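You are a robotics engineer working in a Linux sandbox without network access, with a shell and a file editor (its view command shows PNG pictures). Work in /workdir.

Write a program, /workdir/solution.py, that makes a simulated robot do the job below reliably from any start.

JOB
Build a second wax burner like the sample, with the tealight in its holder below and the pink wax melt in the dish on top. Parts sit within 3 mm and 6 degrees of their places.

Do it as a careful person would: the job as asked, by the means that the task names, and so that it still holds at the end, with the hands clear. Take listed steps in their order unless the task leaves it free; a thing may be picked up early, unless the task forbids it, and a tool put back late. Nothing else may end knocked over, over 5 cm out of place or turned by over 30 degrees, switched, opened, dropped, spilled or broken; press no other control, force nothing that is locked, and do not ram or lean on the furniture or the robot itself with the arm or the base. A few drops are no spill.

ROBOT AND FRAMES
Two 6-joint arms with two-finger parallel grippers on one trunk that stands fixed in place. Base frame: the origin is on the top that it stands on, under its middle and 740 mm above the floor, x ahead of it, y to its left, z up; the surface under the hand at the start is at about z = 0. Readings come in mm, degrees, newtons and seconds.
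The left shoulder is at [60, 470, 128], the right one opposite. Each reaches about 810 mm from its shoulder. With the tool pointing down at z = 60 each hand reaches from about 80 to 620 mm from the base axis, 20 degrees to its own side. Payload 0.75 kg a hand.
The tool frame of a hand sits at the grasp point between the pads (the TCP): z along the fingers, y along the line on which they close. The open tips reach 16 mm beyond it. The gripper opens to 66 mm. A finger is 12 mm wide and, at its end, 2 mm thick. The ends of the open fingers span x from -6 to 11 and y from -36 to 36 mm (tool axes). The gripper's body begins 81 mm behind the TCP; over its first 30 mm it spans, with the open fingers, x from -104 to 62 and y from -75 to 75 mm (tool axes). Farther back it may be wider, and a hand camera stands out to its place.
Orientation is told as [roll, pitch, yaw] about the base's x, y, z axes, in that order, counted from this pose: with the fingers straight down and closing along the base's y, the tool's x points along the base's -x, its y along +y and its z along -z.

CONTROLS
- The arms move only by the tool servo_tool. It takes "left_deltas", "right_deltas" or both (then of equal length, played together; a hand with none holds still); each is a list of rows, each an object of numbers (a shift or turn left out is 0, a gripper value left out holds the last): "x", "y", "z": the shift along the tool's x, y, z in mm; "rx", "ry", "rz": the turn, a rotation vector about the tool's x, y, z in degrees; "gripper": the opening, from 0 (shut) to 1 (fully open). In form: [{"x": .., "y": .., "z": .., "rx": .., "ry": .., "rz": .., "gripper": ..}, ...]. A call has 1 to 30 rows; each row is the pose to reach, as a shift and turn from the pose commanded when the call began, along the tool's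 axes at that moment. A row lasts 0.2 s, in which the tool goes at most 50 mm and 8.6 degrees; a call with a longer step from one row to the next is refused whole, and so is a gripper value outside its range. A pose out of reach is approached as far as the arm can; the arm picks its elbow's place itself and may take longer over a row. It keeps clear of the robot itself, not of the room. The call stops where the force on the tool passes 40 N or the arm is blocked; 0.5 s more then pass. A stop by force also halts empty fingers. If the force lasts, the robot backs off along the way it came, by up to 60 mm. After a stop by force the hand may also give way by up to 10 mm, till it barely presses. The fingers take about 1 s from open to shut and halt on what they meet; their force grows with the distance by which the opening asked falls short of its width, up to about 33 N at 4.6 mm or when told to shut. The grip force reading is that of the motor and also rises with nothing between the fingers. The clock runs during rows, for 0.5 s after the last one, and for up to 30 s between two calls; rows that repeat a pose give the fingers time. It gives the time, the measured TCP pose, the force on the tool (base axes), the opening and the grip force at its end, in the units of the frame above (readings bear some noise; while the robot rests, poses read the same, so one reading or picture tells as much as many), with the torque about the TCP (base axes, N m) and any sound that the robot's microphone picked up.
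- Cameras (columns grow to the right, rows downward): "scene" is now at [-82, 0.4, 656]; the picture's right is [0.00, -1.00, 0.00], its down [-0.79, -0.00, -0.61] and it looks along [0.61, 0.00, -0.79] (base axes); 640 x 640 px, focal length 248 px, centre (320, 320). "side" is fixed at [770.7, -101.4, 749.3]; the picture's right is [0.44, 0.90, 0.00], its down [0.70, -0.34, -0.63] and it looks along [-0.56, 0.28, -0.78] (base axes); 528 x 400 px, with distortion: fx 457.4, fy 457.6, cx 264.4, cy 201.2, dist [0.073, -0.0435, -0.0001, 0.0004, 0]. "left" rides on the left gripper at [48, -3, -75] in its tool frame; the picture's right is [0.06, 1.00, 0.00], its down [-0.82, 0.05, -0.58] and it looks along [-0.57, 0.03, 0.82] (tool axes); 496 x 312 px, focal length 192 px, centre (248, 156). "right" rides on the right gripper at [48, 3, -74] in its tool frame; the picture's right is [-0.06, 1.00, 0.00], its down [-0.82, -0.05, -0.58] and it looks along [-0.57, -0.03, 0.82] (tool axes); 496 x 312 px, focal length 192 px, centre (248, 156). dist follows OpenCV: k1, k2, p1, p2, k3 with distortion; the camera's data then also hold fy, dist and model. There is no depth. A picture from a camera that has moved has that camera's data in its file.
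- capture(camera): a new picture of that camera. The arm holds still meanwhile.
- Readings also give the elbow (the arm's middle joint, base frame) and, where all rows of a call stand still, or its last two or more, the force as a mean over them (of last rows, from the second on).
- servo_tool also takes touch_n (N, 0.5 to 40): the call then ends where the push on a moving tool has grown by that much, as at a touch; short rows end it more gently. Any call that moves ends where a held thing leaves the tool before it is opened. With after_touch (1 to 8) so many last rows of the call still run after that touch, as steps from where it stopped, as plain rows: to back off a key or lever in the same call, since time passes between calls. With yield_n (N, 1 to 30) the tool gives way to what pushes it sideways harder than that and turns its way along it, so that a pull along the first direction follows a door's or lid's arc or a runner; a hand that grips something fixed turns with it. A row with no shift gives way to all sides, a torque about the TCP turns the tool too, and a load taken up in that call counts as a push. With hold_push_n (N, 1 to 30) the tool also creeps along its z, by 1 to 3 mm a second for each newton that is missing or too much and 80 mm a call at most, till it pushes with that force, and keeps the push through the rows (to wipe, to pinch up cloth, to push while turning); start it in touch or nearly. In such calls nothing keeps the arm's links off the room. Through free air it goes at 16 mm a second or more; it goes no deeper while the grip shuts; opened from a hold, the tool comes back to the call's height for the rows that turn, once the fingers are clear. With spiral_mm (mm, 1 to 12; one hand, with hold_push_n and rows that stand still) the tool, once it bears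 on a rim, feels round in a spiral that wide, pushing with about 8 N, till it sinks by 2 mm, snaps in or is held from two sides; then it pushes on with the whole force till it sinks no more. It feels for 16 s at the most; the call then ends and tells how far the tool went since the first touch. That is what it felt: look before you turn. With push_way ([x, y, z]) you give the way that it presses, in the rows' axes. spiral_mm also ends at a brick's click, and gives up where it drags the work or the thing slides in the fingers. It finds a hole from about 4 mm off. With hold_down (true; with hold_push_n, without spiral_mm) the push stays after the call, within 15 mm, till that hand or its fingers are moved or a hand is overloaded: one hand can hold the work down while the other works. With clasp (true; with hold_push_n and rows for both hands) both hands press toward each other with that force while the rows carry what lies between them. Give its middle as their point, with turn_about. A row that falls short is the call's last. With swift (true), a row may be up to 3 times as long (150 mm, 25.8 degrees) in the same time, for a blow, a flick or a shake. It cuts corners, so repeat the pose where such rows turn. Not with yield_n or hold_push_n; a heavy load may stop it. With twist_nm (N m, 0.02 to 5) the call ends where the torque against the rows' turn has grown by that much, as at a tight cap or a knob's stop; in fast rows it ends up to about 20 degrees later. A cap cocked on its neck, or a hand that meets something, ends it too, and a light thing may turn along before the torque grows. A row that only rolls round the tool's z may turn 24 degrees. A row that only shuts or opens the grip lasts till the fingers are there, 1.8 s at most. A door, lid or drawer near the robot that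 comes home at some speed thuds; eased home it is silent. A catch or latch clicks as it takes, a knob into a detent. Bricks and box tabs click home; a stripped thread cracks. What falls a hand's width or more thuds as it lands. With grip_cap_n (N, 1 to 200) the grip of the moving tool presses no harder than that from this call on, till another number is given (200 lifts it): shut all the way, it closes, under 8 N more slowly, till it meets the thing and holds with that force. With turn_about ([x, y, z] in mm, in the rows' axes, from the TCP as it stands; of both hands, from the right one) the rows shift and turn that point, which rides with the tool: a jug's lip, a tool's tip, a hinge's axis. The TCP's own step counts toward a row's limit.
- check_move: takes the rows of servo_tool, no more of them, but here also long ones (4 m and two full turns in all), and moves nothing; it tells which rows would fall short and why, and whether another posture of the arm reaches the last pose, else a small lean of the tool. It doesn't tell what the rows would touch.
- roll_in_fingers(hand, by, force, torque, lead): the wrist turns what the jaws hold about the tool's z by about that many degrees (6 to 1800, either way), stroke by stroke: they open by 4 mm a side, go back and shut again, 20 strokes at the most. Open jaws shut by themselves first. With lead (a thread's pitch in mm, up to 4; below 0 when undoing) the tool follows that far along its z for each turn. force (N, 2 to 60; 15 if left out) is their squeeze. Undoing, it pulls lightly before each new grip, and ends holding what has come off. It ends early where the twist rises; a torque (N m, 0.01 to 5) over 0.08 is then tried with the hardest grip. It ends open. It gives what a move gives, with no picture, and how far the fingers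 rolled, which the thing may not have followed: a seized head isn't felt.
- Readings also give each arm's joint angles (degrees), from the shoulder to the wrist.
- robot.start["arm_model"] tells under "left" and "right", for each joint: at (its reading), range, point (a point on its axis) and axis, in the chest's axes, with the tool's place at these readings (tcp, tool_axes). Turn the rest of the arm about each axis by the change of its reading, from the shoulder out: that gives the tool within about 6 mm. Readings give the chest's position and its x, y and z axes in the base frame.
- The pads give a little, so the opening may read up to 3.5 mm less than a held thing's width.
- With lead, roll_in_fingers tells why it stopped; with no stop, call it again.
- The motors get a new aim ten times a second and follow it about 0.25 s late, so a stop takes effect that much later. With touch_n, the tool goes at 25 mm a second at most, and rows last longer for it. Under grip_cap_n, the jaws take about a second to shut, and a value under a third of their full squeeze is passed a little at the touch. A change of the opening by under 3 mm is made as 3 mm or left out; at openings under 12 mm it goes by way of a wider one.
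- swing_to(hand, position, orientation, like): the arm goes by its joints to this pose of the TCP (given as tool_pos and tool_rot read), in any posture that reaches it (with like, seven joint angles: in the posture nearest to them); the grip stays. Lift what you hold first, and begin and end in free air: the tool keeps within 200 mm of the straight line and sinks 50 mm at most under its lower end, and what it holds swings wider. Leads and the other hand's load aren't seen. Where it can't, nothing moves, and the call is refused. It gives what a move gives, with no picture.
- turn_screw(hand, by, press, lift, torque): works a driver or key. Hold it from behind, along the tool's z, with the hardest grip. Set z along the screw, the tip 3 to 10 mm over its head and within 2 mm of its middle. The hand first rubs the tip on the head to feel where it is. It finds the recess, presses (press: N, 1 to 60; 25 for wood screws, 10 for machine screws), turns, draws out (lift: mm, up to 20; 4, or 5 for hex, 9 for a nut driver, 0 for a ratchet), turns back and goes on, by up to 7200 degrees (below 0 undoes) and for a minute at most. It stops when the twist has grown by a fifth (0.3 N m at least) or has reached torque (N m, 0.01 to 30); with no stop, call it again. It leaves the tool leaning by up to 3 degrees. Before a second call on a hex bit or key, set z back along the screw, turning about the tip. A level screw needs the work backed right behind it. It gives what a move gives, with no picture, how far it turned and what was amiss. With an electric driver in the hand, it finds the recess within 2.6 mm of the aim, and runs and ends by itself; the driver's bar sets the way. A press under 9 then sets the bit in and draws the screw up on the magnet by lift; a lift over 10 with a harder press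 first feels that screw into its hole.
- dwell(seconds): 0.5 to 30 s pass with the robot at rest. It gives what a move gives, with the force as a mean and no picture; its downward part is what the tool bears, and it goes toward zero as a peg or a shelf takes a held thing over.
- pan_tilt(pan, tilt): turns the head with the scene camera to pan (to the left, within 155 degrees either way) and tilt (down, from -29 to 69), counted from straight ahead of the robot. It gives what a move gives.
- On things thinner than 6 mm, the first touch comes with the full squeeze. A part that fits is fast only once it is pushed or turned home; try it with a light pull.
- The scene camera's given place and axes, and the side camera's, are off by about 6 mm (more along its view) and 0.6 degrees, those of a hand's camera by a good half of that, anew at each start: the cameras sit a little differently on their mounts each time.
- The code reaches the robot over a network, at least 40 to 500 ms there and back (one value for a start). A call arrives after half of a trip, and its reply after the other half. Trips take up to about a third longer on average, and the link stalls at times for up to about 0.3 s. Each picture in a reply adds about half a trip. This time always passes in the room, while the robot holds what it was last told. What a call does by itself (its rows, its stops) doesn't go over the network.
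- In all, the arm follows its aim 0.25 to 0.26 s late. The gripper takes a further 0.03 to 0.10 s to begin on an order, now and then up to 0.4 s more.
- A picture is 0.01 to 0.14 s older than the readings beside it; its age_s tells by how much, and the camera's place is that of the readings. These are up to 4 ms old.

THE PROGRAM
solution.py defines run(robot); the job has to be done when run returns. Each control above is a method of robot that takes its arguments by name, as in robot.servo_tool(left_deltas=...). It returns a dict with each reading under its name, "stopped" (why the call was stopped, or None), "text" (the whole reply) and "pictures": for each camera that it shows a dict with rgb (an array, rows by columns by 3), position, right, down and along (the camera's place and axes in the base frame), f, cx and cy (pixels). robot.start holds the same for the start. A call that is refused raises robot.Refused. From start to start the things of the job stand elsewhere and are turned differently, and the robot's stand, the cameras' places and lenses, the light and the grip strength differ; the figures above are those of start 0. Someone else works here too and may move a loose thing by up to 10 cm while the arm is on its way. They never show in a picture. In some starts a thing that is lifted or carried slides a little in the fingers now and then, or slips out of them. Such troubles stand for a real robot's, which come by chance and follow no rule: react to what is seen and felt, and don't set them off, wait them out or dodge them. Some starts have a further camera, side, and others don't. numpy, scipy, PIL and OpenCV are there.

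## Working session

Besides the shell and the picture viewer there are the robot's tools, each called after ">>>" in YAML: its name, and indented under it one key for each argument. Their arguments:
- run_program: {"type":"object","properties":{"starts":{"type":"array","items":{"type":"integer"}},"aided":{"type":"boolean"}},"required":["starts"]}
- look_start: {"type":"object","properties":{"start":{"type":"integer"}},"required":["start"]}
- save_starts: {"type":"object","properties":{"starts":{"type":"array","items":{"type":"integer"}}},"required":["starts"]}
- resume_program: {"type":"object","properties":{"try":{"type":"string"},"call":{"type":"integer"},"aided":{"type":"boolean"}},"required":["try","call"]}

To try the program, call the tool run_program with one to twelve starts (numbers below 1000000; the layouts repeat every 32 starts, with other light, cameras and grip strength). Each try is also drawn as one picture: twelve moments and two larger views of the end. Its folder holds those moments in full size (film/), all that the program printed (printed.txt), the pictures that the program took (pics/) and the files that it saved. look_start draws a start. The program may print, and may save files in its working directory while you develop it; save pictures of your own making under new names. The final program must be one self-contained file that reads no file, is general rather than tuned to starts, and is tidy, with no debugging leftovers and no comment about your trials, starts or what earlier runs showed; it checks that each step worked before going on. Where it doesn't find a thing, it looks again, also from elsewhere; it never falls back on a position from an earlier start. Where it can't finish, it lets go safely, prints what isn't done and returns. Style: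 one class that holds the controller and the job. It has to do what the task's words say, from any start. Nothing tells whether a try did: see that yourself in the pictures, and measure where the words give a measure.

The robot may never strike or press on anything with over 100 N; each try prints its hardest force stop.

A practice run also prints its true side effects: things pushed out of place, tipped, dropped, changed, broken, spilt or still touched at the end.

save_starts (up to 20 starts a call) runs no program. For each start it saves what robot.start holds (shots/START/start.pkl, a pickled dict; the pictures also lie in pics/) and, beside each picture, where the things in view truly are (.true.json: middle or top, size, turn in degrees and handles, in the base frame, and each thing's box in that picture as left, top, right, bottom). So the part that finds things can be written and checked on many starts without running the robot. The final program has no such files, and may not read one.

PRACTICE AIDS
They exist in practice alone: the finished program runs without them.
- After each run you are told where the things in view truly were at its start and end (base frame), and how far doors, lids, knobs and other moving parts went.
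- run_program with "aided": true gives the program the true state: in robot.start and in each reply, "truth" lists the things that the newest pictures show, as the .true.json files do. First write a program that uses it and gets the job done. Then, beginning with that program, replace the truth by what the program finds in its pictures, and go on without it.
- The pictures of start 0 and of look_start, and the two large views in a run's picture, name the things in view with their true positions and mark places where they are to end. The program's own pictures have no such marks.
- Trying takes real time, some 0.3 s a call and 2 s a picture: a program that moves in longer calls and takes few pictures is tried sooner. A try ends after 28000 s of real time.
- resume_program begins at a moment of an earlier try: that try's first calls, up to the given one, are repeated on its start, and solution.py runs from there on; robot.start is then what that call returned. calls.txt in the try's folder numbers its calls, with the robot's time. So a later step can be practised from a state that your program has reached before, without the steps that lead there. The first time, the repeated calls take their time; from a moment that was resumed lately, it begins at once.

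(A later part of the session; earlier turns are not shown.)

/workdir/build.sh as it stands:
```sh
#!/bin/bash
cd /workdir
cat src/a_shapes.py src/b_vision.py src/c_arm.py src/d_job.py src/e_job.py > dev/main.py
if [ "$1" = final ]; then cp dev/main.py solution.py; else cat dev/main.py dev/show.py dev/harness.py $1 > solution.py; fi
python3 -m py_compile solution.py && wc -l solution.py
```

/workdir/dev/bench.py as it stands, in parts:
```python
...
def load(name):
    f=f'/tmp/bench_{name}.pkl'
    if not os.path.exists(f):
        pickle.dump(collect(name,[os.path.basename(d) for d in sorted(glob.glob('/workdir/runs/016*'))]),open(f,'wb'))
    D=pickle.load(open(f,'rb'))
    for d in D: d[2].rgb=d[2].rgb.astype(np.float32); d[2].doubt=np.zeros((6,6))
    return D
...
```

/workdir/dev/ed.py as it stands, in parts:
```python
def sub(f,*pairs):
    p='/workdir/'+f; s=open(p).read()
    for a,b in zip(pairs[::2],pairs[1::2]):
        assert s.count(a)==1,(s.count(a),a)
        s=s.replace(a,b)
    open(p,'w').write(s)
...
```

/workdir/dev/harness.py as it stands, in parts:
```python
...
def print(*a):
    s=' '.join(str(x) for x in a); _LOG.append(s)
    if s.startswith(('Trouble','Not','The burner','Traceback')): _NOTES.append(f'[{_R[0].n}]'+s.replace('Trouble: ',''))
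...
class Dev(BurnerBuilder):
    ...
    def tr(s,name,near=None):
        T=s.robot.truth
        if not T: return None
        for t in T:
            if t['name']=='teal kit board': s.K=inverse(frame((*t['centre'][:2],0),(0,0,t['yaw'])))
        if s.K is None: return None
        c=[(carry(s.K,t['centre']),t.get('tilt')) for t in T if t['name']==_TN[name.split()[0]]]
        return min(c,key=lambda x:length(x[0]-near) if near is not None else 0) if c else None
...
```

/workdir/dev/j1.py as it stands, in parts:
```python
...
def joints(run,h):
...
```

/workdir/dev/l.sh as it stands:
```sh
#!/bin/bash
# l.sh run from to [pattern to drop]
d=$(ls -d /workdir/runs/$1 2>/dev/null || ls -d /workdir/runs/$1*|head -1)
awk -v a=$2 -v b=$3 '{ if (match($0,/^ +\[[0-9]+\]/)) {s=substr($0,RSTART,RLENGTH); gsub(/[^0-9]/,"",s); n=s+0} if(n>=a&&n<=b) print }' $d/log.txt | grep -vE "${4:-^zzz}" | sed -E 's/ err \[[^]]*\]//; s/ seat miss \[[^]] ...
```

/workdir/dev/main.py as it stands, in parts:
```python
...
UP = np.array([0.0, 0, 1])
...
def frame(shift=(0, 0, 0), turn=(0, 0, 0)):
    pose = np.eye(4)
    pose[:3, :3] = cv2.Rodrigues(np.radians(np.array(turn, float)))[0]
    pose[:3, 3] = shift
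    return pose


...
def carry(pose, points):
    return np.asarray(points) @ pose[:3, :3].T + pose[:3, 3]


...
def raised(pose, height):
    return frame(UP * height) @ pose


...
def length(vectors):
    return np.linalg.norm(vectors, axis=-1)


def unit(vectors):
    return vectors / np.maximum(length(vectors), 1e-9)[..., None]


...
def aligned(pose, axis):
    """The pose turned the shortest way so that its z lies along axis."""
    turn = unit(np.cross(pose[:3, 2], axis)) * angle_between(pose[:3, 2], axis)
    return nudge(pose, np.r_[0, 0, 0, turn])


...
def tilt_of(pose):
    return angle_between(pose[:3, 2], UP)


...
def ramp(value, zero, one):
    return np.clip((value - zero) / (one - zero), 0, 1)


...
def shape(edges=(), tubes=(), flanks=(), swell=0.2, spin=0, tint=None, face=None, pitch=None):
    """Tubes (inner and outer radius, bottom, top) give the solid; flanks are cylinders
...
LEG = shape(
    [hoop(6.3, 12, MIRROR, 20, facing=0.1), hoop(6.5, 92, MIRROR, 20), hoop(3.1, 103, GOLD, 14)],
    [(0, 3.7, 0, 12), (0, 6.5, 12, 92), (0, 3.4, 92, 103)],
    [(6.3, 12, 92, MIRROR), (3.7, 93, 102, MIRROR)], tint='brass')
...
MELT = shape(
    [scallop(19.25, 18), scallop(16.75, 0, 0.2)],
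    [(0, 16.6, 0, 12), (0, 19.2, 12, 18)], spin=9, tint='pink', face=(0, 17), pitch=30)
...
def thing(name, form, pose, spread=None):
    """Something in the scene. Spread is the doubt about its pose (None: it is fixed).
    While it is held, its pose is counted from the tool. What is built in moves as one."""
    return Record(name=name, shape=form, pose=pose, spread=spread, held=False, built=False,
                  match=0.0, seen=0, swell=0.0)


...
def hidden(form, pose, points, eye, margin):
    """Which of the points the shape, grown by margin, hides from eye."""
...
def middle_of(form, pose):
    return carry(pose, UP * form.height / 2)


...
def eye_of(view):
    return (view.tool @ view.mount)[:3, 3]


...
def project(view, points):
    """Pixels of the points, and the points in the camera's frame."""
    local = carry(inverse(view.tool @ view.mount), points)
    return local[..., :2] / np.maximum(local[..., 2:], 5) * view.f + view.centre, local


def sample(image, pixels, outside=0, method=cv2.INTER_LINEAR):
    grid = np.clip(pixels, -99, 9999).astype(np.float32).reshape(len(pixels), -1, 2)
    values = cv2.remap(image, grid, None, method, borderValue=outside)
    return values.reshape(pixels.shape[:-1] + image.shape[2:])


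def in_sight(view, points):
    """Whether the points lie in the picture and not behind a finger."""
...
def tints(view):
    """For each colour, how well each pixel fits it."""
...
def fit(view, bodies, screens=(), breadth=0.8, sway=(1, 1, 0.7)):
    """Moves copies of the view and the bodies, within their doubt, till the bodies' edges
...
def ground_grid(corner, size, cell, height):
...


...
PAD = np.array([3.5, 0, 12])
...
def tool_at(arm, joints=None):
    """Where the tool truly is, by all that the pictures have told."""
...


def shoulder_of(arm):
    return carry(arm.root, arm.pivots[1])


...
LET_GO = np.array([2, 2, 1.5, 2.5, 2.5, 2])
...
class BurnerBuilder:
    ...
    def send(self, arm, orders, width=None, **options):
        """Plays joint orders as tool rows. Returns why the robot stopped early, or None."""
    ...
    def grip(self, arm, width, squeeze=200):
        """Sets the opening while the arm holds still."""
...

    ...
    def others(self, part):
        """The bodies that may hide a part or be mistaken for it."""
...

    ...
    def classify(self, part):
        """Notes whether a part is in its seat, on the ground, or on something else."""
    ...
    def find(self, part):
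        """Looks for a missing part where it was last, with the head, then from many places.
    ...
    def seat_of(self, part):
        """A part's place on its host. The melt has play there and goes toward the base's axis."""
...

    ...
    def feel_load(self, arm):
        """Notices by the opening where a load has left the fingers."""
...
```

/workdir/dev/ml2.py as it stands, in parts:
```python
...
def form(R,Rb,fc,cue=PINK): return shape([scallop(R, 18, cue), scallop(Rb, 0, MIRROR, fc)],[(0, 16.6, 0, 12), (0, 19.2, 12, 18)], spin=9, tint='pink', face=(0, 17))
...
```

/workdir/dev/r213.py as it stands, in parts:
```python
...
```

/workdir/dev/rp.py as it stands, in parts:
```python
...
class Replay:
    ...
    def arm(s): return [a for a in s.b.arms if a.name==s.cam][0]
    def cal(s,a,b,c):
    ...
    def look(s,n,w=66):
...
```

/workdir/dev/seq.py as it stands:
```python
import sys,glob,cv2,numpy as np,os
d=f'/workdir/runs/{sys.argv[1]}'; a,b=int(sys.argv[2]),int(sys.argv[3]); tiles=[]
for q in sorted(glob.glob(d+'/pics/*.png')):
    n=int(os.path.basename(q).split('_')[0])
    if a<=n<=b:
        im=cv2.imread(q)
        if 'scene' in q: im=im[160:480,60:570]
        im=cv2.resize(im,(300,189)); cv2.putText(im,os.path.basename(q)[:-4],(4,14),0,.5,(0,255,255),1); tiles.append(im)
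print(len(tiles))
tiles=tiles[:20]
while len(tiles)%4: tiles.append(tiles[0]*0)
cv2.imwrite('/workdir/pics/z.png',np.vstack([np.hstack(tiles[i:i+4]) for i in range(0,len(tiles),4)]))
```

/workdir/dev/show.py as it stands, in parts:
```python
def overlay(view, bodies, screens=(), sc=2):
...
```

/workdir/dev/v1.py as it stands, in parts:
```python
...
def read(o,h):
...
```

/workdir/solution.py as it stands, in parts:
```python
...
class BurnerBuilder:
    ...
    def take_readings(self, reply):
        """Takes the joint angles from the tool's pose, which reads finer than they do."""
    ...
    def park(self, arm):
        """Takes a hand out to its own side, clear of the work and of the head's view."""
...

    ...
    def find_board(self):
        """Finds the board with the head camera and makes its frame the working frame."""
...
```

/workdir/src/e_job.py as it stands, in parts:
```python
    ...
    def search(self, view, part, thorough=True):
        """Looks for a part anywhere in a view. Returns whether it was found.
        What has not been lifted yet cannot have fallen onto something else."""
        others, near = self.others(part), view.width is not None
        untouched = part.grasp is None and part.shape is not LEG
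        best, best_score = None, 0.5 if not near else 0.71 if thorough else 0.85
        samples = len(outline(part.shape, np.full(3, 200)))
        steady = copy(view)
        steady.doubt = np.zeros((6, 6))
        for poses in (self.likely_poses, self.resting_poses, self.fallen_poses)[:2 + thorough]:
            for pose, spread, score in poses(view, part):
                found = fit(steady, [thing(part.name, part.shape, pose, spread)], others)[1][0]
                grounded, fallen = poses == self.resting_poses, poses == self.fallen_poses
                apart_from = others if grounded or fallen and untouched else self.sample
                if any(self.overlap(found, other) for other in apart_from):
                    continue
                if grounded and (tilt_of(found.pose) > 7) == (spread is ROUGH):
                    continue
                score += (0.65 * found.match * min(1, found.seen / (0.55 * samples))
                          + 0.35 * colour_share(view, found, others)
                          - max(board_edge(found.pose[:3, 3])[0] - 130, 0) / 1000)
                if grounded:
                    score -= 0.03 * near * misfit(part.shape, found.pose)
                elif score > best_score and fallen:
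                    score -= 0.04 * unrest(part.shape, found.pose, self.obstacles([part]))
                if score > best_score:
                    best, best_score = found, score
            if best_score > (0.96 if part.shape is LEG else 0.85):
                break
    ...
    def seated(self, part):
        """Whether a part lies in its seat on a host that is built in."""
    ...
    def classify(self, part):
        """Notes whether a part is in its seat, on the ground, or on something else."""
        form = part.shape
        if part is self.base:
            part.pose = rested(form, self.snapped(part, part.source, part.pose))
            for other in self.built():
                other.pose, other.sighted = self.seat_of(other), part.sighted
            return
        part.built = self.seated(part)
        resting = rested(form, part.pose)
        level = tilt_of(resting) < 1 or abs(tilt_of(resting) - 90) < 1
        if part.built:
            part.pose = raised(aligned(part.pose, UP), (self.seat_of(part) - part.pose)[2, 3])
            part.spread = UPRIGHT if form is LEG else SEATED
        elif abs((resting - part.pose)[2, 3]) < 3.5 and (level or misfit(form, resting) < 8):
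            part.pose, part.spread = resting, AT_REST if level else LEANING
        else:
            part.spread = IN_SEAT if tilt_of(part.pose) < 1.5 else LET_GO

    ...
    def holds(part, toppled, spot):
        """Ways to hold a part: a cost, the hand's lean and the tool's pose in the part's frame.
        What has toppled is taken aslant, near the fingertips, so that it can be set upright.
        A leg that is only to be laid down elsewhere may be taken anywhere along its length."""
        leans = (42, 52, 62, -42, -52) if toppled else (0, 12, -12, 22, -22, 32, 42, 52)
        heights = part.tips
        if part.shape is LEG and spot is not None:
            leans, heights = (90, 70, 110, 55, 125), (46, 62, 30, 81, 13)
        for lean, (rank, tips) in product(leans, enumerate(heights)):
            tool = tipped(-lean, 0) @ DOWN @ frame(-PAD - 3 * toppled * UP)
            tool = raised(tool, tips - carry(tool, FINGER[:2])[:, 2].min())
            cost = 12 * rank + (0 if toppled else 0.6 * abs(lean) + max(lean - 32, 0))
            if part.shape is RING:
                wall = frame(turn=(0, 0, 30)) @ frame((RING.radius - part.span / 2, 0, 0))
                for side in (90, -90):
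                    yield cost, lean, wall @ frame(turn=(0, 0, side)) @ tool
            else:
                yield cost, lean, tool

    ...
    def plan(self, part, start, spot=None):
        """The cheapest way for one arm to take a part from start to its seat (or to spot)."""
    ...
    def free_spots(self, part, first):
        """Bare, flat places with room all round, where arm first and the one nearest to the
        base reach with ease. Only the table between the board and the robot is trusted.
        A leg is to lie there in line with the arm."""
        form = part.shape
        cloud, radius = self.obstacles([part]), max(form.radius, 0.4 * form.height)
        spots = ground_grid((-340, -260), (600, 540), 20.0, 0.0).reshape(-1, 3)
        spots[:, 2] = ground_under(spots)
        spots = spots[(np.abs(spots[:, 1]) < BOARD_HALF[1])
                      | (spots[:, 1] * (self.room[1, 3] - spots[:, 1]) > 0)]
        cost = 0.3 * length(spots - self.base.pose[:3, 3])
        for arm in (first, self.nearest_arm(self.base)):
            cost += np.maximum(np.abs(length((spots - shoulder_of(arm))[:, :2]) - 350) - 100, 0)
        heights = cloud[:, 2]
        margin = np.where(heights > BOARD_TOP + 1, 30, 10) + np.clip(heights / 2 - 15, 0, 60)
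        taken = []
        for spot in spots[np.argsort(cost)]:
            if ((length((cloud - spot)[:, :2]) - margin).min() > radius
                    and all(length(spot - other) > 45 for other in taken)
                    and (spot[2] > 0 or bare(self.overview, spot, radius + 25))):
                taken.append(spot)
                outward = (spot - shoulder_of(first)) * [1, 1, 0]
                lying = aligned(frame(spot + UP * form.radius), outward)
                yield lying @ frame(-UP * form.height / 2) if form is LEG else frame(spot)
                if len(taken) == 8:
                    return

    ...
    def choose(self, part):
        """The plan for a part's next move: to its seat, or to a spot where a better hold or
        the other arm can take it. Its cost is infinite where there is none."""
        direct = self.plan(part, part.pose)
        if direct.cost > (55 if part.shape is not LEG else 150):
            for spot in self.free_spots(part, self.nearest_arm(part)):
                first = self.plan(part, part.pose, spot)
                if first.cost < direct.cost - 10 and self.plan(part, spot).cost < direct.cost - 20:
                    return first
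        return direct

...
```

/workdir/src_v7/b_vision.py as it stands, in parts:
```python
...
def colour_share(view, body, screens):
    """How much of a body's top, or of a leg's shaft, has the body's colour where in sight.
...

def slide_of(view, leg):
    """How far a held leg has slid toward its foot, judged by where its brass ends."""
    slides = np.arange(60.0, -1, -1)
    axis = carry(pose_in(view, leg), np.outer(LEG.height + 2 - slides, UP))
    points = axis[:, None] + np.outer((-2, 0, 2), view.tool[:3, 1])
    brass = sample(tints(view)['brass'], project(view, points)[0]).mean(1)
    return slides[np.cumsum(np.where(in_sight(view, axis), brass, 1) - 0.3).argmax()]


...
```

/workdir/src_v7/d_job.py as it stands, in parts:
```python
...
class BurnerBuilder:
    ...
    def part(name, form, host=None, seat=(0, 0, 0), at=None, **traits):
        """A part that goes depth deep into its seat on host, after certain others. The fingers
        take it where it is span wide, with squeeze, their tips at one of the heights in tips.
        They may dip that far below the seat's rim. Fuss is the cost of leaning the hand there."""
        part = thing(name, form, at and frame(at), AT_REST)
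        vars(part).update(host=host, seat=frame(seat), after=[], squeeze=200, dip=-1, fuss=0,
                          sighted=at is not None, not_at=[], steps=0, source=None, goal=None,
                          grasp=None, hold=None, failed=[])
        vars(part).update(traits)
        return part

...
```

```bash
cd /workdir && sed -n '262,295p;330,348p' src/b_vision.py; sed -n 30,93p src/a_shapes.py
```

```text
def blobs(view, form, count):
    """Points where a patch of the shape's colour and size shows, the likeliest first.
    The holder may glare and show little colour, so for it a round outline counts as well."""
    cell = 2.0
    grid = ground_grid((-560, -360), (1060, 720), cell, form.height + BOARD_TOP / 2)
    shown = in_sight(view, grid).astype(np.float32)
    colour = sample(tints(view)[form.tint], project(view, grid)[0]) * shown
    span = np.arange(-(form.radius + 12) // cell, (form.radius + 12) // cell + 1) * cell
    span -= span.mean()
    radius = np.hypot(span[:, None], span)

    def mean_over(inner, outer):
        kernel = ((radius >= inner) & (radius <= outer)).astype(np.float32)
        area = np.maximum(cv2.filter2D(shown, -1, kernel), 0.7 * kernel.sum())
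        return cv2.filter2D(colour, -1, kernel) / area

    response = (mean_over(*form.face) + mean_over(0.75 * form.radius, form.radius)
                - 1.2 * mean_over(form.radius + 4, form.radius + 11))
    if form is HOLDER:
        colours = cv2.GaussianBlur(sample(view.rgb, project(view, grid)[0]), (0, 0), 0.7)
        down, across = np.gradient(colours, axis=(0, 1))
        slant = shown * ((across + 1j * down) ** 2).sum(2) / ((across ** 2 + down ** 2).sum(2) + 60)
        rim = np.exp(2j * np.arctan2(span[:, None], span)) * (abs(radius - form.radius + 1) < cell)
        rim /= np.abs(rim).sum()
        roundness = cv2.filter2D(slant.real, -1, rim.real) + cv2.filter2D(slant.imag, -1, rim.imag)
        response += np.maximum(roundness - 0.2, 0)
    for _ in range(count):
        best = np.unravel_index(response.argmax(), response.shape)
        if response[best] < 0.25:
            return
        yield grid[best]
        response[length(grid - grid[best]) < form.radius] = 0


def colour_share(view, body, screens):
    """How much of a body's top, or of a leg's shaft, has the body's colour where in sight.
    Metal mirrors other things, so less will do for it. An upright holder may glare white."""
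    form, pose = body.shape, pose_in(view, body)
    if form is LEG:
        marks = np.outer(np.arange(14, 92, 2), UP)
    else:
        radii = np.linspace(*form.face, 5)[1:]
        marks = np.vstack([spokes(16) * radius + UP * form.height for radius in radii])
    points = carry(pose, marks)
    shown = in_sight(view, points)
    for screen in screens:
        shown &= ~hidden(screen.shape, pose_in(view, screen), points, eye_of(view), 1)
    colour = sample(tints(view)[form.tint], project(view, points)[0])
    share = (colour * shown).sum() / max(shown.sum(), 20)
    least = 0.4 * (form is HOLDER and tilt_of(pose) < 30)
    return np.clip(share * {'brass': 2, 'gold': 3}.get(form.tint, 1), least, 1)


    return np.linalg.inv(pose)


def carry(pose, points):
    return np.asarray(points) @ pose[:3, :3].T + pose[:3, 3]


def nudge(pose, step):
    """The pose shifted by step[:3] and turned about its own origin by step[3:]."""
    moved = frame(turn=step[3:]) @ pose
    moved[:3, 3] = pose[:3, 3] + step[:3]
    return moved


def raised(pose, height):
    return frame(UP * height) @ pose


def gap(start, end):
    """The step that nudges start onto end."""
    turn = Rotation.from_matrix(end[:3, :3] @ start[:3, :3].T).as_rotvec(degrees=True)
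    return np.r_[end[:3, 3] - start[:3, 3], turn]


def length(vectors):
    return np.linalg.norm(vectors, axis=-1)


def unit(vectors):
    return vectors / np.maximum(length(vectors), 1e-9)[..., None]


def angle_between(a, b):
    return np.degrees(np.arccos(np.clip(unit(a) @ unit(b), -1, 1)))


def aligned(pose, axis):
    """The pose turned the shortest way so that its z lies along axis."""
    turn = unit(np.cross(pose[:3, 2], axis)) * angle_between(pose[:3, 2], axis)
    return nudge(pose, np.r_[0, 0, 0, turn])


def tipped(tilt, bearing):
    """A pose whose z is tilted toward a bearing while its y stays level."""
    return frame(turn=(0, 0, bearing)) @ frame(turn=(0, tilt, 0))


def tilt_of(pose):
    return angle_between(pose[:3, 2], UP)


def spokes(count):
    angles = (np.arange(count) + 0.5) * 2 * np.pi / count
    return np.c_[np.cos(angles), np.sin(angles), np.zeros(count)]


def ramp(value, zero, one):
    return np.clip((value - zero) / (one - zero), 0, 1)


# ---------------------------------------------------------------- shapes

# A cue is a mix of red, green and blue that is higher on a surface than beside it.
# Any change of colour will do for a surface that mirrors.
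```

```bash
cd /workdir/dev && cat > r213b.py <<'E'
from rp import *
from scipy.optimize import minimize
import time
exec(open("show.py").read())
r=Replay('033_start213'); b=r.b; Mt=b.parts[7]
r.cal(11,13,14); 
for p in b.parts[:7]: p.pose=b.seat_of(p); p.sighted=True; b.classify(p)
Mt.grasp=np.eye(4); Mt.pose=None; Mt.sighted=False; Mt.source=b.seat_of(Mt)
def iou(view,pose,screens):
    eye,middle=eye_of(view),middle_of(MELT,pose)
    facing=aligned(frame(middle),eye-middle)
    sheet=carry(facing,ground_grid((-35,-35),(70,70),2.0,0).reshape(-1,3))
    pink=sample(tints(view)['pink'],project(view,sheet)[0])*in_sight(view,sheet)
    cov=hidden(MELT,pose,eye+(sheet-eye)*1.5,eye,0)
    shown=in_sight(view,sheet)
    for s in screens: shown&=~hidden(s.shape,s.pose,sheet,eye,0)
    return (pink*cov).sum()/(np.maximum(pink,cov*shown).sum()+1)
T=[]
for n,w in ((303,66),(306,66),(308,58),(310,58),(315,66)):
    r.look(n,w); v=r.look(n,w); print(n)
    part=Mt; others=b.others(part); steady=copy(v); steady.doubt=np.zeros((6,6)); out=[]; t=time.time()
    for poses in (b.likely_poses,b.fallen_poses):
        for pose,spread,bias in poses(v,part):
            f=fit(steady,[thing('h',part.shape,pose,spread)],others)[1][0]
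            c=iou(v,f.pose,others); out.append((bias+.65*f.match+.7*c,poses.__name__[:4],middle_of(MELT,f.pose),f.pose[:3,2]*10,round(tilt_of(f.pose)),round(f.match,2),int(f.seen),round(float(c),2),round(float(iou(v,pose,others)),2),f))
    out.sort(key=lambda o:-o[0])
    for o in out[:3]: print('   ',round(float(o[0]),2),*o[1:-1])
    print('  ',len(out),round(time.time()-t,1))
    im=overlay(v,[out[0][-1]],[]); T.append(im[0:360,330:690])
cv2.imwrite('/workdir/pics/z.png',np.vstack([np.hstack(T[:3]),np.hstack(T[3:]+[T[0]*0])]))
E
python r213b.py
```

```text
303
    1.06 fall [  1.1  40.2 134.9] [ 9.9 -0.6  1. ] 84 0.86 100 0.83 0.61
    1.05 fall [  1.1  40.3 135.2] [ 9.9 -0.5  1. ] 84 0.85 100 0.83 0.61
    1.02 like [  1.1  36.1 118.4] [ 0.1  0.  10. ] 0 0.71 73 0.74 0.69
   398 17.6
306
    1.13 fall [ -0.1  38.1 133.4] [ 9.9 -0.4  1.1] 83 0.94 102 0.85 0.63
    1.11 fall [  0.3  39.3 135.4] [ 9.9 -0.5  1.1] 84 0.93 101 0.84 0.63
    1.1 fall [  0.1  38.8 134.1] [ 9.9 -0.5  1.1] 84 0.9 101 0.85 0.63
   398 17.1
308
    1.04 like [  0.5  36.7 123.7] [1.  0.8 9.9] 7 0.74 81 0.83 0.67
    1.04 fall [  1.   37.7 136.3] [9.2 0.2 4. ] 66 0.84 93 0.82 0.47
    1.02 fall [  5.3  38.2 135.8] [2.2 1.  9.7] 14 0.85 82 0.78 0.4
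   398 16.4
310
    1.1 like [  3.2  35.1 118.4] [ 0.1  0.2 10. ] 1 0.92 62 0.65 0.66
    1.07 fall [  3.9  34.4 131.8] [10.   0.3  0.9] 85 0.9 73 0.81 0.39
    1.05 fall [  7.4  38.5 131.6] [ 5.5 -4.3  7.1] 45 0.88 66 0.81 0.4
   398 16.9
315
    1.12 fall [ -0.9  36.1 128.9] [ 9.9 -0.5  1.2] 83 0.98 100 0.81 0.57
    1.12 fall [ -0.9  36.1 128.6] [ 9.9 -0.4  1.3] 83 0.98 101 0.8 0.57
    1.1 fall [ -0.9  36.2 128.6] [ 9.9 -0.5  1.2] 83 0.95 101 0.8 0.57
   398 16.8
```

```bash
cd /workdir && python - <<'E'
import sys; sys.path.insert(0,'dev')
from ed import sub,between
sub('src/b_vision.py',
'''def slide_of(view, leg):
''','''def silhouette_share(view, body, screens):
    """How well a small body's silhouette and the patch of its colour cover each other."""
    eye, middle = eye_of(view), middle_of(body.shape, body.pose)
    sheet = ground_grid((-35, -35), (70, 70), 2.0, 0.0).reshape(-1, 3)
    sheet = carry(aligned(frame(middle), eye - middle), sheet)
    shown = in_sight(view, sheet)
    colour = shown & (sample(tints(view)[body.shape.tint], project(view, sheet)[0]) > 0.25)
    for screen in screens:
        shown &= ~hidden(screen.shape, screen.pose, sheet, eye, 0)
    covered = hidden(body.shape, body.pose, 2 * sheet - eye, eye, 0)
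    return ramp((colour & covered).sum() / ((colour | covered & shown).sum() + 1), 0.5, 0.9)


def slide_of(view, leg):
''')
sub('src/e_job.py',
'''                score += (0.65 * found.match * min(1, found.seen / (0.55 * samples))
                          + 0.35 * colour_share(view, found, others)
''','''                score += (0.65 * found.match * min(1, found.seen / (0.55 * samples))
                          + 0.35 * colour(view, found, others)
''',
'''        untouched = part.grasp is None and part.shape is not LEG
''','''        untouched = part.grasp is None and part.shape is not LEG
        colour = silhouette_share if part.shape is MELT and near and not untouched else colour_share
''',
'''        part.built = self.seated(part)
''','''        if form is MELT:
            part.on_edge = tilt_of(part.pose) > 60 and part.pose[2, 3] > 60
            part.span = form.height if part.on_edge else round(2 * form.radius)
        part.built = self.seated(part)
''',
'''        A leg that is only to be laid down elsewhere may be taken anywhere along its length."""
''','''        A leg that is only to be laid down elsewhere may be taken anywhere along its length.
        A melt on edge in the dish can only be taken by its faces, above the dish's rim."""
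        if part.on_edge:
            for side in (90, -90) * (spot is not None):
                tool = frame(UP * part.span / 2, (side, 0, 0)) @ frame(-PAD * [1, 1, 0] - 23 * UP)
                yield 0, side, tool
            return
''',
'''        A leg is to lie there in line with the arm."""
''','''        A leg is to lie there in line with the arm; what is on edge is to lean till it topples."""
''',
'''                lying = aligned(frame(spot + UP * form.radius), outward)
                yield lying @ frame(-UP * form.height / 2) if form is LEG else frame(spot)
''','''                if form is LEG:
                    lying = aligned(frame(spot + UP * form.radius), outward)
                    yield lying @ frame(-UP * form.height / 2)
                elif part.on_edge:
                    yield aligned(frame(spot + UP * form.tubes[0][1] / 2 ** 0.5), outward + UP)
                else:
                    yield frame(spot)
''',
'''                outward = (spot - shoulder_of(first)) * [1, 1, 0]
''','''                outward = unit((spot - shoulder_of(first)) * [1, 1, 0])
''',
'''                if first.cost < direct.cost - 10 and self.plan(part, spot).cost < direct.cost - 20:
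                    return first
''','''                if first.cost < direct.cost - 10 and (
                        part.on_edge or self.plan(part, spot).cost < direct.cost - 20):
                    return first
''')
sub('src/d_job.py','grasp=None, hold=None, failed=[])','grasp=None, hold=None, failed=[], on_edge=False)')
E
./build.sh final; grep -n "^PAD" src/*.py; cd dev; python r213.py | grep -E "^[0-9]|->|plan"; grep -l "pickle.load\|resume" *.py | tr '\n' ' '; cat k1.py | head -30
```

```text
1813 solution.py
src/c_arm.py:5:PAD = np.array([3.5, 0, 12])
303 tool [ -0.6  39.2 201. ] 549 551 dish [  0.7  38.5 105. ] 1.0
   -> True [  1.1  40.2 134.9] [ 9.9 -0.6  1. ] 84 True
   plan 52.825052614210634 90 True
306 tool [ -6.8  35.6 242.8] 684 692 dish [  0.6  38.7 105. ] 0.9207920792079208
   -> True [  0.2  39.  134.1] [ 9.9 -0.5  1.1] 84 True
   plan 53.21791827131204 90 True
308 tool [ 13.3  35.8 195.1] 551 563 dish [  0.3  37.7 105. ] 0.9052631578947369
   -> True [  6.4  40.5 140.3] [10.  -0.5  0.4] 88 True
   plan 35.722540309449876 90 True
310 tool [ 14.2  34.9 168.2] 481 489 dish [  0.6  37.6 105. ] 0.8904109589041096
   -> True [  5.5  33.8 133.6] [9.9 0.8 1. ] 85 True
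   plan 36.15780707753239 90 True
315 tool [ 35.3  39.4 187.2] 685 704 dish [  0.6  37.7 105. ] 0.97
   -> True [ -0.8  36.1 128.6] [ 9.9 -0.5  1.3] 83 True
   plan 69.32068060898058 90 True
bench.py c1.py ds2.py f1.py fin.py fp.py fp2.py h1.py j1.py k1.py k3.py lg2.py lib.py ml2.py pl.py r113.py rp.py t1.py t5.py t6.py t7.py t8.py t9.py v1.py v2.py from lib import *
def data(r):
    d,log,room=pickle.load(open(rundir(r)+'/dump.pkl','rb')); s=int(r.split('start')[1])
    b=BurnerBuilder(Fake(pickle.load(open(f'/workdir/shots/{s%32}/start.pkl','rb')))); b.room=room
    for a in b.arms: a.root=room@a.root
    out={'left':[],'right':[]}
    for n,h,who,w,t0,b0,b1 in d:
        k=n-1
        while log[k][0]=='capture': k-=1
        b.take_readings(log[k][2]); a=b.arms[h=='right']; read,J=chain(a,a.joints)
        out[h].append(dict(n=n,who=who,q=a.joints.copy(),read=read,J=J,tool=w.tool,e=gap(read,w.tool),corr=gap(t0,w.tool),hits=getattr(w,'hits',0),samples=getattr(w,'samples',1),doubt=w.doubt,load=any(x[3] for x in b1)))
    return out,room
if __name__=='__main__':
  for r in sys.argv[1:]:
    D,room=data(r); print(r); R=room[:3,:3].T; last=None
    for x in D['left']:
        if last is None or np.abs(x['q']-last).max()>9:
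            print(x['n'],x['who'][:5],np.round(x['q']),'e',np.round(R@x['e'][:3],1),np.round(R@x['e'][3:],1),'corr',np.round(R@x['corr'][:3],1),x['hits'],x['samples'])
        last=x['q']
```

>>> save_starts:
  starts: [221,199,211,219,192,196,200,204,208,217,163,187,188,161,165,170,172,178,182,184]

```text
shots/221: start.pkl, pics/000_scene.true.json, pics/000_right.true.json, pics/000_left.true.json, pics/000_side.true.json
shots/199: start.pkl, pics/000_scene.true.json, pics/000_right.true.json, pics/000_left.true.json, pics/000_side.true.json
shots/211: start.pkl, pics/000_scene.true.json, pics/000_right.true.json, pics/000_left.true.json, pics/000_side.true.json
shots/219: start.pkl, pics/000_scene.true.json, pics/000_right.true.json, pics/000_left.true.json, pics/000_side.true.json
shots/192: start.pkl, pics/000_scene.true.json, pics/000_right.true.json, pics/000_left.true.json, pics/000_side.true.json
shots/196: start.pkl, pics/000_scene.true.json, pics/000_right.true.json, pics/000_left.true.json, pics/000_side.true.json
shots/200: start.pkl, pics/000_scene.true.json, pics/000_right.true.json, pics/000_left.true.json, pics/000_side.true.json
shots/204: start.pkl, pics/000_scene.true.json, pics/000_right.true.json, pics/000_left.true.json, pics/000_side.true.json
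shots/208: start.pkl, pics/000_scene.true.json, pics/000_right.true.json, pics/000_left.true.json, pics/000_side.true.json
shots/217: start.pkl, pics/000_scene.true.json, pics/000_right.true.json, pics/000_left.true.json, pics/000_side.true.json
shots/163: start.pkl, pics/000_scene.true.json, pics/000_right.true.json, pics/000_left.true.json, pics/000_side.true.json
shots/187: start.pkl, pics/000_scene.true.json, pics/000_right.true.json, pics/000_left.true.json, pics/000_side.true.json
shots/188: start.pkl, pics/000_scene.true.json, pics/000_right.true.json, pics/000_left.true.json, pics/000_side.true.json
shots/161: start.pkl, pics/000_scene.true.json, pics/000_right.true.json, pics/000_left.true.json, pics/000_side.true.json
shots/165: start.pkl, pics/000_scene.true.json, pics/000_right.true.json, pics/000_left.true.json, pics/000_side.true.json
shots/170: start.pkl, pics/000_scene.true.json, pics/000_right.true.json, pics/000_left.true.json, pics/000_side.true.json
shots/172: start.pkl, pics/000_scene.true.json, pics/000_right.true.json, pics/000_left.true.json, pics/000_side.true.json
shots/178: start.pkl, pics/000_scene.true.json, pics/000_right.true.json, pics/000_left.true.json, pics/000_side.true.json
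shots/182: start.pkl, pics/000_scene.true.json, pics/000_right.true.json, pics/000_left.true.json, pics/000_side.true.json
shots/184: start.pkl, pics/000_scene.true.json, pics/000_right.true.json, pics/000_left.true.json, pics/000_side.true.json
```

```bash
cd /workdir && python - <<'E'
import sys; sys.path.insert(0,'dev')
from ed import sub
sub('src/e_job.py',
'''            part.on_edge = tilt_of(part.pose) > 60 and part.pose[2, 3] > 60
''','''            part.on_edge = part.host.built and tilt_of(part.pose) > 60 and part.pose[2, 3] > 90
''',
'''        elif abs((resting - part.pose)[2, 3]) < 3.5 and''','''        elif part.on_edge:
            rise = self.seat_of(part)[2, 3] + form.radius - 1 - middle_of(form, part.pose)[2]
            part.pose, part.spread = raised(part.pose, rise), LET_GO * [1, 1, 0, 1, 1, 1]
        elif abs((resting - part.pose)[2, 3]) < 3.5 and''')
E
./build.sh final; cd dev; cat > rsil.py <<'E'
from rp import *
import os
from multiprocessing import Pool
def one(run):
    fs=sorted(os.path.basename(f)[:-4].split('_') for f in glob.glob(f'/workdir/runs/{run}/pics/*.png'))
    fs=[(int(n),c) for n,c in fs if int(n)>0]; n0=[n for n,c in fs if c=='scene'][0]
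    cam=fs[-1][1]; own=[n for n,c in fs if c==cam]
    r=Replay(run,n0); b=r.b; Mt=b.parts[7]; r.cal(*own[:3])
    for p in b.parts[:7]: p.pose=b.seat_of(p); p.sighted=True; b.classify(p)
    Mt.grasp=np.eye(4); Mt.pose=b.seat_of(Mt); Mt.sighted=True; Mt.spread=LET_GO
    r.look(own[-1]); v=r.look(own[-1]); ok=b.search(v,Mt)
    return f'{run} {ok} built {Mt.built} match {Mt.match:.2f} sil {silhouette_share(v,Mt,b.others(Mt)):.2f} col {colour_share(v,Mt,b.others(Mt)):.2f} tilt {tilt_of(Mt.pose):.0f}'
runs=[f'033_start{s}' for s in (221,199,211,219,192,196,200,204,208,217)]+[f'031_start{s}' for s in (163,187,188,161,165,170,172,178,182,184)]
with Pool(4) as p: print('\n'.join(p.map(one,runs)))
E
OMP_NUM_THREADS=1 python rsil.py
```

```text
1816 solution.py
033_start221 True built True match 1.00 sil 1.00 col 1.00 tilt 0
033_start199 True built True match 1.00 sil 1.00 col 1.00 tilt 0
033_start211 True built True match 1.00 sil 1.00 col 1.00 tilt 0
033_start219 True built True match 1.00 sil 1.00 col 1.00 tilt 0
033_start192 True built True match 0.99 sil 1.00 col 1.00 tilt 0
033_start196 True built True match 1.00 sil 1.00 col 1.00 tilt 0
033_start200 True built True match 1.00 sil 1.00 col 1.00 tilt 0
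033_start204 True built True match 1.00 sil 1.00 col 1.00 tilt 0
033_start208 True built True match 1.00 sil 1.00 col 1.00 tilt 0
033_start217 True built True match 1.00 sil 1.00 col 1.00 tilt 0
031_start163 True built True match 0.99 sil 1.00 col 1.00 tilt 0
031_start187 True built True match 1.00 sil 1.00 col 1.00 tilt 0
031_start188 True built True match 1.00 sil 1.00 col 1.00 tilt 0
031_start161 True built True match 1.00 sil 1.00 col 1.00 tilt 0
031_start165 True built True match 1.00 sil 1.00 col 1.00 tilt 0
031_start170 True built True match 1.00 sil 1.00 col 1.00 tilt 0
031_start172 True built True match 1.00 sil 1.00 col 1.00 tilt 0
031_start178 True built True match 1.00 sil 1.00 col 0.96 tilt 0
031_start182 True built True match 1.00 sil 1.00 col 1.00 tilt 0
031_start184 True built True match 0.99 sil 1.00 col 1.00 tilt 0
```

```bash
cd /workdir && tail -2 runs/033_start213/calls.txt && python - <<'E'
import pickle,base64,zlib,cv2,numpy as np
st=pickle.load(open('shots/213/start.pkl','rb'))
st={k:v for k,v in st.items() if k!='truth'}
st['pictures']={k:v for k,v in st['pictures'].items() if k in('left','right')}
blob=base64.b85encode(zlib.compress(pickle.dumps(st))).decode()
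open('dev/x4.py','w').write('''
import base64,zlib
_ST=pickle.loads(zlib.decompress(base64.b85decode(%r)))
class _P:
    def __init__(s,r): s.r=r; s.start=_ST
    def __getattr__(s,k): return getattr(s.r,k)
_Dev=Dev
class Dev(_Dev):
    def __init__(s,robot):
        super().__init__(_P(robot)); s.take_readings(robot.start)
        for a in s.arms: a.order=a.joints.copy()
        for p in s.parts[:7]: p.pose=s.seat_of(p); p.sighted=True; s.classify(p)
        m=s.parts[7]; m.grasp=np.eye(4); m.source=s.seat_of(m)
    def survey(s):
        for a in s.arms: s.park(a)
        s.find_board()
'''%blob)
E
./build.sh dev/x4.py; ls -la solution.py
```

```text
272 629.1 s servo_tool
273 636.4 s servo_tool
1928 solution.py
-rw-r--r-- 1 agent agent 952459 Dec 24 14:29 solution.py
```

>>> resume_program:
  try: "033_start213"
  call: 273
  aided: true

```text
start 213: the program ran to its end; ended at 832 s after 84 calls; force stops 0; side effects: none; picture: runs/036_start213/film.png
truly, at the start (base frame, mm): burner base middle [352.0, 182.0, 18.0], turned 89.0 degrees; brass leg middle [426.0, 293.0, 65.0], turned 89.0 degrees; brass leg middle [376.0, 293.0, 65.0], turned 89.0 degrees; brass leg middle [326.0, 294.0, 65.0], turned 89.0 degrees; tealight holder middle [505.0, 14.0, 15.0], turned 71.0 degrees; white tealight middle [513.0, 305.0, 16.0], turned 43.0 degrees; burner ring middle [353.0, 40.0, 23.0], turned 89.0 degrees; melt dish middle [366.0, -129.0, 20.0], turned -2.0 degrees; pink wax melt middle [457.0, -148.0, 9.0], turned -148.0 degrees; sample burner middle [352.0, 410.0, 70.0], turned 89.0 degrees; teal kit board middle [390.0, 181.0, 15.0], turned 89.0 degrees
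truly, at the end (base frame, mm): burner base middle [352.0, 181.0, 18.0], turned 89.0 degrees; brass leg middle [374.0, 217.0, 67.0], turned 53.0 degrees; brass leg middle [373.0, 145.0, 67.0], turned 68.0 degrees; brass leg middle [310.0, 182.0, 67.0], turned 74.0 degrees; tealight holder middle [352.0, 181.0, 31.0], turned 74.0 degrees; white tealight middle [352.0, 180.0, 38.0], turned -4.0 degrees; burner ring middle [352.0, 181.0, 112.0], turned 89.0 degrees; melt dish middle [352.0, 182.0, 118.0], turned 73.0 degrees; pink wax melt middle [353.0, 182.0, 118.0], turned 178.0 degrees; sample burner middle [352.0, 410.0, 70.0], turned 89.0 degrees; purple t-shirt middle [334.0, -502.0, 33.0], its own corners (two of the hem, then the upper outer ends) [[361.0, -458.0, 35.0], [370.0, -481.0, 1.0], [328.0, -542.0, 1.0], [310.0, -385.0, 11.0]], the middle of its top edge [272.0, -495.0, 2.0], 18% lying open; teal kit board middle [390.0, 181.0, 15.0], turned 89.0 degrees; red tape gun middle [196.0, 729.0, 29.0], turned 100.0 degrees
[58]the melt slipped out of the fingers | [84]The burner is built. calls 84 time 831.7 cpu 36
```

```bash
cd /workdir && W=150 dev/l.sh 036_start213 0 90 'n=|look|held' | head -44; ls runs/036_start213/pics/*.png | xargs -n1 basename | head -3; python dev/seq.py 036_start213 10 64
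```

```text
== melt find 3 639.9
== calibrate left 3
 [5] grip 40 -> 39.8 force 0.1
 [7] grip 66 -> 65.5 force 0.2
 mount left [49.6 -3.1 -75.1]
 search melt False 0.00/0 TRUE [-1.6 36. 127.] tilt 82
 search melt False 0.00/0 TRUE [-1.6 36. 127.] tilt 82
 search melt False 0.00/0 TRUE [-1.6 36. 127.] tilt 82
 search melt False 0.00/0 TRUE [-1.6 36. 127.] tilt 82
 search melt True [-11.3 37.4 126.9] ax(87.5,-1.2) 0.89/101 TRUE [-1.6 36. 127.] tilt 82
 plan melt left cost 81 q [43.8 18.8 80.3 0.5 89.1 42.6] lean 90 spot [60. 180. 11.7] 0.1s
== melt pick 20 685.1
 melt at [-10. 36.9 126.9] ax(82.4,-2.9) TRUE-est [-0.5 -0.5 -1.] tilt 82 base [-0.8 0 0.]
 melt at [-9.9 35.7 126.9] ax(81.2,-2.8) TRUE-est [-0.6 0.7 -1.2] tilt 82 base [-0.7 0 0.]
 melt at [-9.8 36. 126.9] ax(80.9,-2.8) TRUE-est [-0.8 0.4 -1.2] tilt 82 base [-0.8 0.1 0.]
 [28] grip 0 -> 17.6 force 6.0
== melt put 30 716.6
 [39] grip 26 -> 26.5 force 0.0
 [43] grip 66 -> 65.9 force 0.2
 melt at [60. 180. 11.7] ax(-35.3,-24.0) TRUE-est [4.1 4.7 -9.1] tilt 0 base [-0.1 0.4 0.]
 search melt True [60. 180.8 0.] ax(0.0,0.0) 1.00/93 TRUE [58.8 181.1 9.] tilt 0
 judged melt loose
 plan melt left cost 4 q [58.1 -0.7 132.9 -3.1 48.5 -26.4] lean 0 spot None 0.0s
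== melt pick 44 747.3
 melt at [59.7 181.2 -0.] ax(0.0,0.0) TRUE-est [-0.8 -0.1 0.] tilt 0 base [0. 0.6 0.]
 melt at [59.2 181.5 0.] ax(-0.0,0.0) TRUE-est [-0.4 -0.5 -0.] tilt 0 base [0. 0.6 0.]
 melt at [59.3 181.5 -0.] ax(-0.0,0.0) TRUE-est [-0.5 -0.5 0.] tilt 0 base [0. 0.6 0.]
 [53] grip 0 -> 38.2 force 3.6
== melt put 55 770.4
 [58] grip 66 -> 65.5 force 0.2
Trouble: the melt slipped out of the fingers
== melt find 58 778.3
 search melt True [53.3 176.9 0.] ax(-0.0,-0.0) 1.00/72 TRUE [51.9 176.9 9.] tilt 0
 plan melt left cost 6 q [58.4 0.4 131.5 -3.2 48.7 -49.8] lean 0 spot None 0.0s
== melt pick 60 781.1
 melt at [53.4 176.9 -0.] ax(0.0,-0.0) TRUE-est [-1.4 0.1 0.] tilt 0 base [-0.4 -0.2 0.]
 melt at [53.4 177. -0.] ax(0.0,0.0) TRUE-est [-1.5 -0.1 0.] tilt 0 base [-0.5 -0.2 0.]
 melt at [53.3 177.3 -0.] ax(-0.0,0.0) TRUE-est [-1.4 -0.3 0.] tilt 0 base [-0.5 -0.2 0.]
 [68] grip 0 -> 37.8 force 6.4
== melt put 70 801.2
 [79] grip 41 -> 41.0 force 0.0
 [82] grip 66 -> 65.9 force 0.0
 melt at [0.4 37.3 108.6] ax(0.4,0.4) TRUE-est [-0.1 -0.4 0.4] tilt 0 base [-1. 0.1 0.]
 search melt True [0.5 37.4 109.] ax(-0.0,-0.0) 1.00/72 TRUE [0.4 37. 118.] tilt 0
321_scene.png
324_left.png
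326_left.png
0xargs: basename: terminated by signal 13
Traceback (most recent call last):
  File "/workdir/dev/seq.py", line 12, in <module>
    cv2.imwrite('/workdir/pics/z.png',np.vstack([np.hstack(tiles[i:i+4]) for i in range(0,len(tiles),4)]))
                                      ~~~~~~~~~^^^^^^^^^^^^^^^^^^^^^^^^^^^^^^^^^^^^^^^^^^^^^^^^^^^^^^^^^^
ValueError: need at least one array to concatenate
```

View /workdir/pics/z.png

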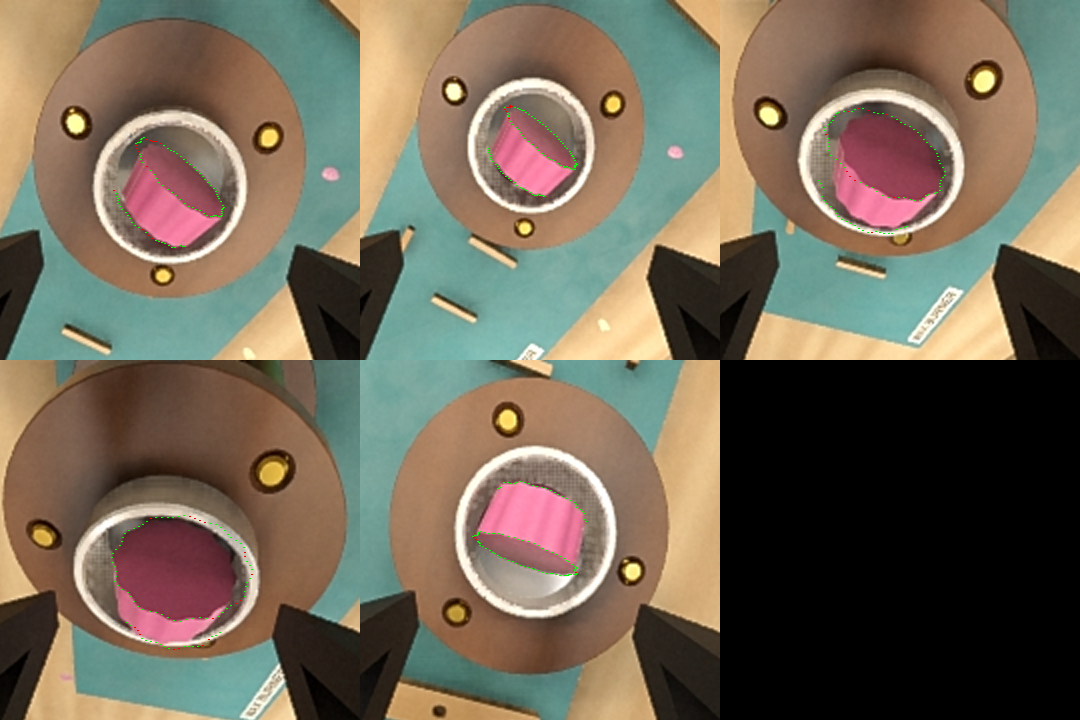

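```bash
cd /workdir && python - <<'E'
import glob,re
out=[]
for f in sorted(glob.glob('runs/0[1-9]*/log.txt')):
    L=open(f).read().split('\n'); cur=None
    for i,l in enumerate(L):
        if l.startswith('== '): cur=l.split()[1:3]
        m=re.search(r'grip 0 -> ([\d.]+) force ([-\d.]+)',l)
        if m and cur==['melt','pick']:
            rest='\n'.join(L[i+1:]); j=min([k for k in (rest.find('judged'),rest.find('Trouble'),len(rest)) if k>=0])
            t=rest[j:j+40].split('\n')[0]
            out.append((float(m[2]),float(m[1]),'S' if 'slipped' in t else 'I' if 'INJ' in t else '.' if 'judged' in t else '?',f.split('/')[1]))
out.sort()
print(len(out)); print(' '.join(f'{o[0]}{o[2]}' for o in out))
print([o for o in out if o[2]=='S' or o[0]<4.5])
E
```

```text
159
0.0? 0.1? 0.1? 0.1? 0.2? 3.1. 3.5. 3.5. 3.5. 3.6. 3.6. 3.6. 3.6. 3.6. 3.6S 3.7. 3.8. 3.8. 3.8. 3.9. 4.0. 4.0. 4.0. 4.0I 4.0S 4.1. 4.1. 4.1. 4.1S 4.2. 4.3. 4.4. 4.4. 4.5. 4.5. 4.6. 4.7. 4.8. 4.8. 4.8. 4.9. 4.9. 5.0. 5.1. 5.1. 5.1. 5.1. 5.1. 5.1. 5.2I 5.3. 5.3. 5.4. 5.4. 5.5. 5.5. 5.5. 5.5. 5.5. 5.5. 5.6. 5.6. 5.6. 5.7. 5.7. 5.7S 5.7. 5.8. 5.8. 5.8. 5.9. 5.9. 5.9. 5.9. 6.0. 6.0. 6.0. 6.0S 6.0. 6.0. 6.0. 6.1. 6.1. 6.1. 6.2. 6.2. 6.2. 6.2. 6.2. 6.2I 6.3. 6.3. 6.3. 6.3. 6.3. 6.3. 6.4. 6.4? 6.4. 6.4. 6.4. 6.4. 6.4. 6.4. 6.4. 6.5? 6.5. 6.6. 6.6. 6.6. 6.6. 6.7. 6.7. 6.8. 6.8. 6.9S 7.1. 7.1. 7.1. 7.1. 7.1. 7.2. 7.2. 7.2. 7.3. 7.4. 7.4. 7.4. 7.4. 7.4. 7.4. 7.5. 7.6. 7.6. 7.6. 7.6. 7.7. 7.8. 7.8. 7.8. 7.8. 8.0. 8.0. 8.0. 8.2. 8.3. 8.3. 8.6. 13.3? 13.3? 15.8? 17.2? 17.6? 21.0? 23.0? 23.3? 25.8? 26.1? 26.2?
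[(0.0, 0.4, '?', '012_start5'), (0.1, 0.0, '?', '012_start5'), (0.1, 0.0, '?', '012_start5'), (0.1, 0.4, '?', '012_start5'), (0.2, 0.8, '?', '012_start5'), (3.1, 37.1, '.', '018_start32'), (3.5, 37.1, '.', '018_start45'), (3.5, 37.2, '.', '018_start40'), (3.5, 38.2, '.', '019_start51'), (3.6, 37.2, '.', '012_start8'), (3.6, 37.2, '.', '018_start41'), (3.6, 37.4, '.', '012_start2'), (3.6, 38.1, '.', '016_start23'), (3.6, 38.1, '.', '021_start57'), (3.6, 38.2, 'S', '036_start213'), (3.7, 37.1, '.', '018_start56'), (3.8, 37.2, '.', '018_start41'), (3.8, 38.1, '.', '018_start36'), (3.8, 38.2, '.', '013_start9'), (3.9, 38.2, '.', '018_start47'), (4.0, 37.3, '.', '011_start0'), (4.0, 37.4, '.', '016_start22'), (4.0, 38.1, '.', '021_start83'), (4.0, 38.1, 'I', '032_start161'), (4.0, 38.2, 'S', '019_start59'), (4.1, 37.2, '.', '012_start8'), (4.1, 37.2, '.', '017_start29'), (4.1, 37.2, '.', '017_start30'), (4.1, 37.4, 'S', '013_start5'), (4.2, 38.2, '.', '018_start35'), (4.3, 38.2, '.', '021_start63'), (4.4, 38.0, '.', '021_start53'), (4.4, 38.2, '.', '020_start37'), (5.7, 37.8, 'S', '032_start165'), (6.0, 37.8, 'S', '032_start165'), (6.9, 37.9, 'S', '021_start64')]
```

```bash
cd /workdir && grep -HE "search (melt|tealight|holder|dish|ring).*tilt (1[0-9][0-9]|[4-9][0-9])" runs/*/log.txt | sed -E 's/runs\///; s/\/log.txt: +search//; s/ (True|False).*tilt/ /' | sort | uniq -c | awk '{printf "%s %s %s(x%s); ",$2,$3,$4,$1}'; echo; grep -c "INJECT melt" runs/*/log.txt | grep -v ":0" | wc -l; sed -n '1,400p' runs/036_start213/calls.txt | awk 'NR>=273' | grep -n . | sed -n '40,46p'; grep -n "== melt" runs/036_start213/log.txt
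```

```text
012_start6 melt 82(x46); 032_start165 melt 82(x2); 036_start213 melt 82(x5); 
1
40:312 739.4 s servo_tool
41:313 741.6 s servo_tool
42:314 743.8 s servo_tool
43:315 745.5 s servo_tool
44:316 747.3 s servo_tool
45:317 747.7 s capture
46:318 753.8 s servo_tool
3:== melt find 3 639.9
21:== melt pick 20 685.1
36:== melt put 30 716.6
57:== melt pick 44 747.3
73:== melt put 55 770.4
79:== melt find 58 778.3
84:== melt pick 60 781.1
99:== melt put 70 801.2
```

```bash
cd /workdir && cp dev/x4.py dev/x5.py && cat >> dev/x5.py <<'E'
_Dev2=Dev
class Dev(_Dev2):
    def __init__(s,robot):
        super().__init__(robot); s.todo=1; s.rng=np.random.default_rng(); s.parts[7].source=None
    def travel(s,arm,target,*a):
        p=arm.load
        if p is not None and s.todo and p.goal is None:
            s.todo=0; r=s.rng.uniform(7,24); t=s.rng.uniform(0,6.28)
            super().travel(arm,frame((r*np.cos(t),r*np.sin(t),0))@target)
            print(f'Trouble: INJECT r={r:.0f} at {(tool_at(arm)@p.pose)[:3,3].round()}')
            s.grip(arm,p.span+7); s.send(arm,[arm.order]*4); arm.width=0; s.feel_load(arm)
        super().travel(arm,target,*a)
    def search(s,v,p,*a,**k):
        r=super().search(v,p,*a,**k); t=s.tr(p.name)
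        if not s.todo and v.width is not None and t is not None and len(_NOTES)<12: _NOTES.append(f'{tilt_of(p.pose):.0f}/{t[1]}@{t[0][2]:.0f}' if r else f'-/{t[1]}')
        return r
MAXCALLS=170
E
./build.sh dev/x5.py
```

```text
1945 solution.py
```

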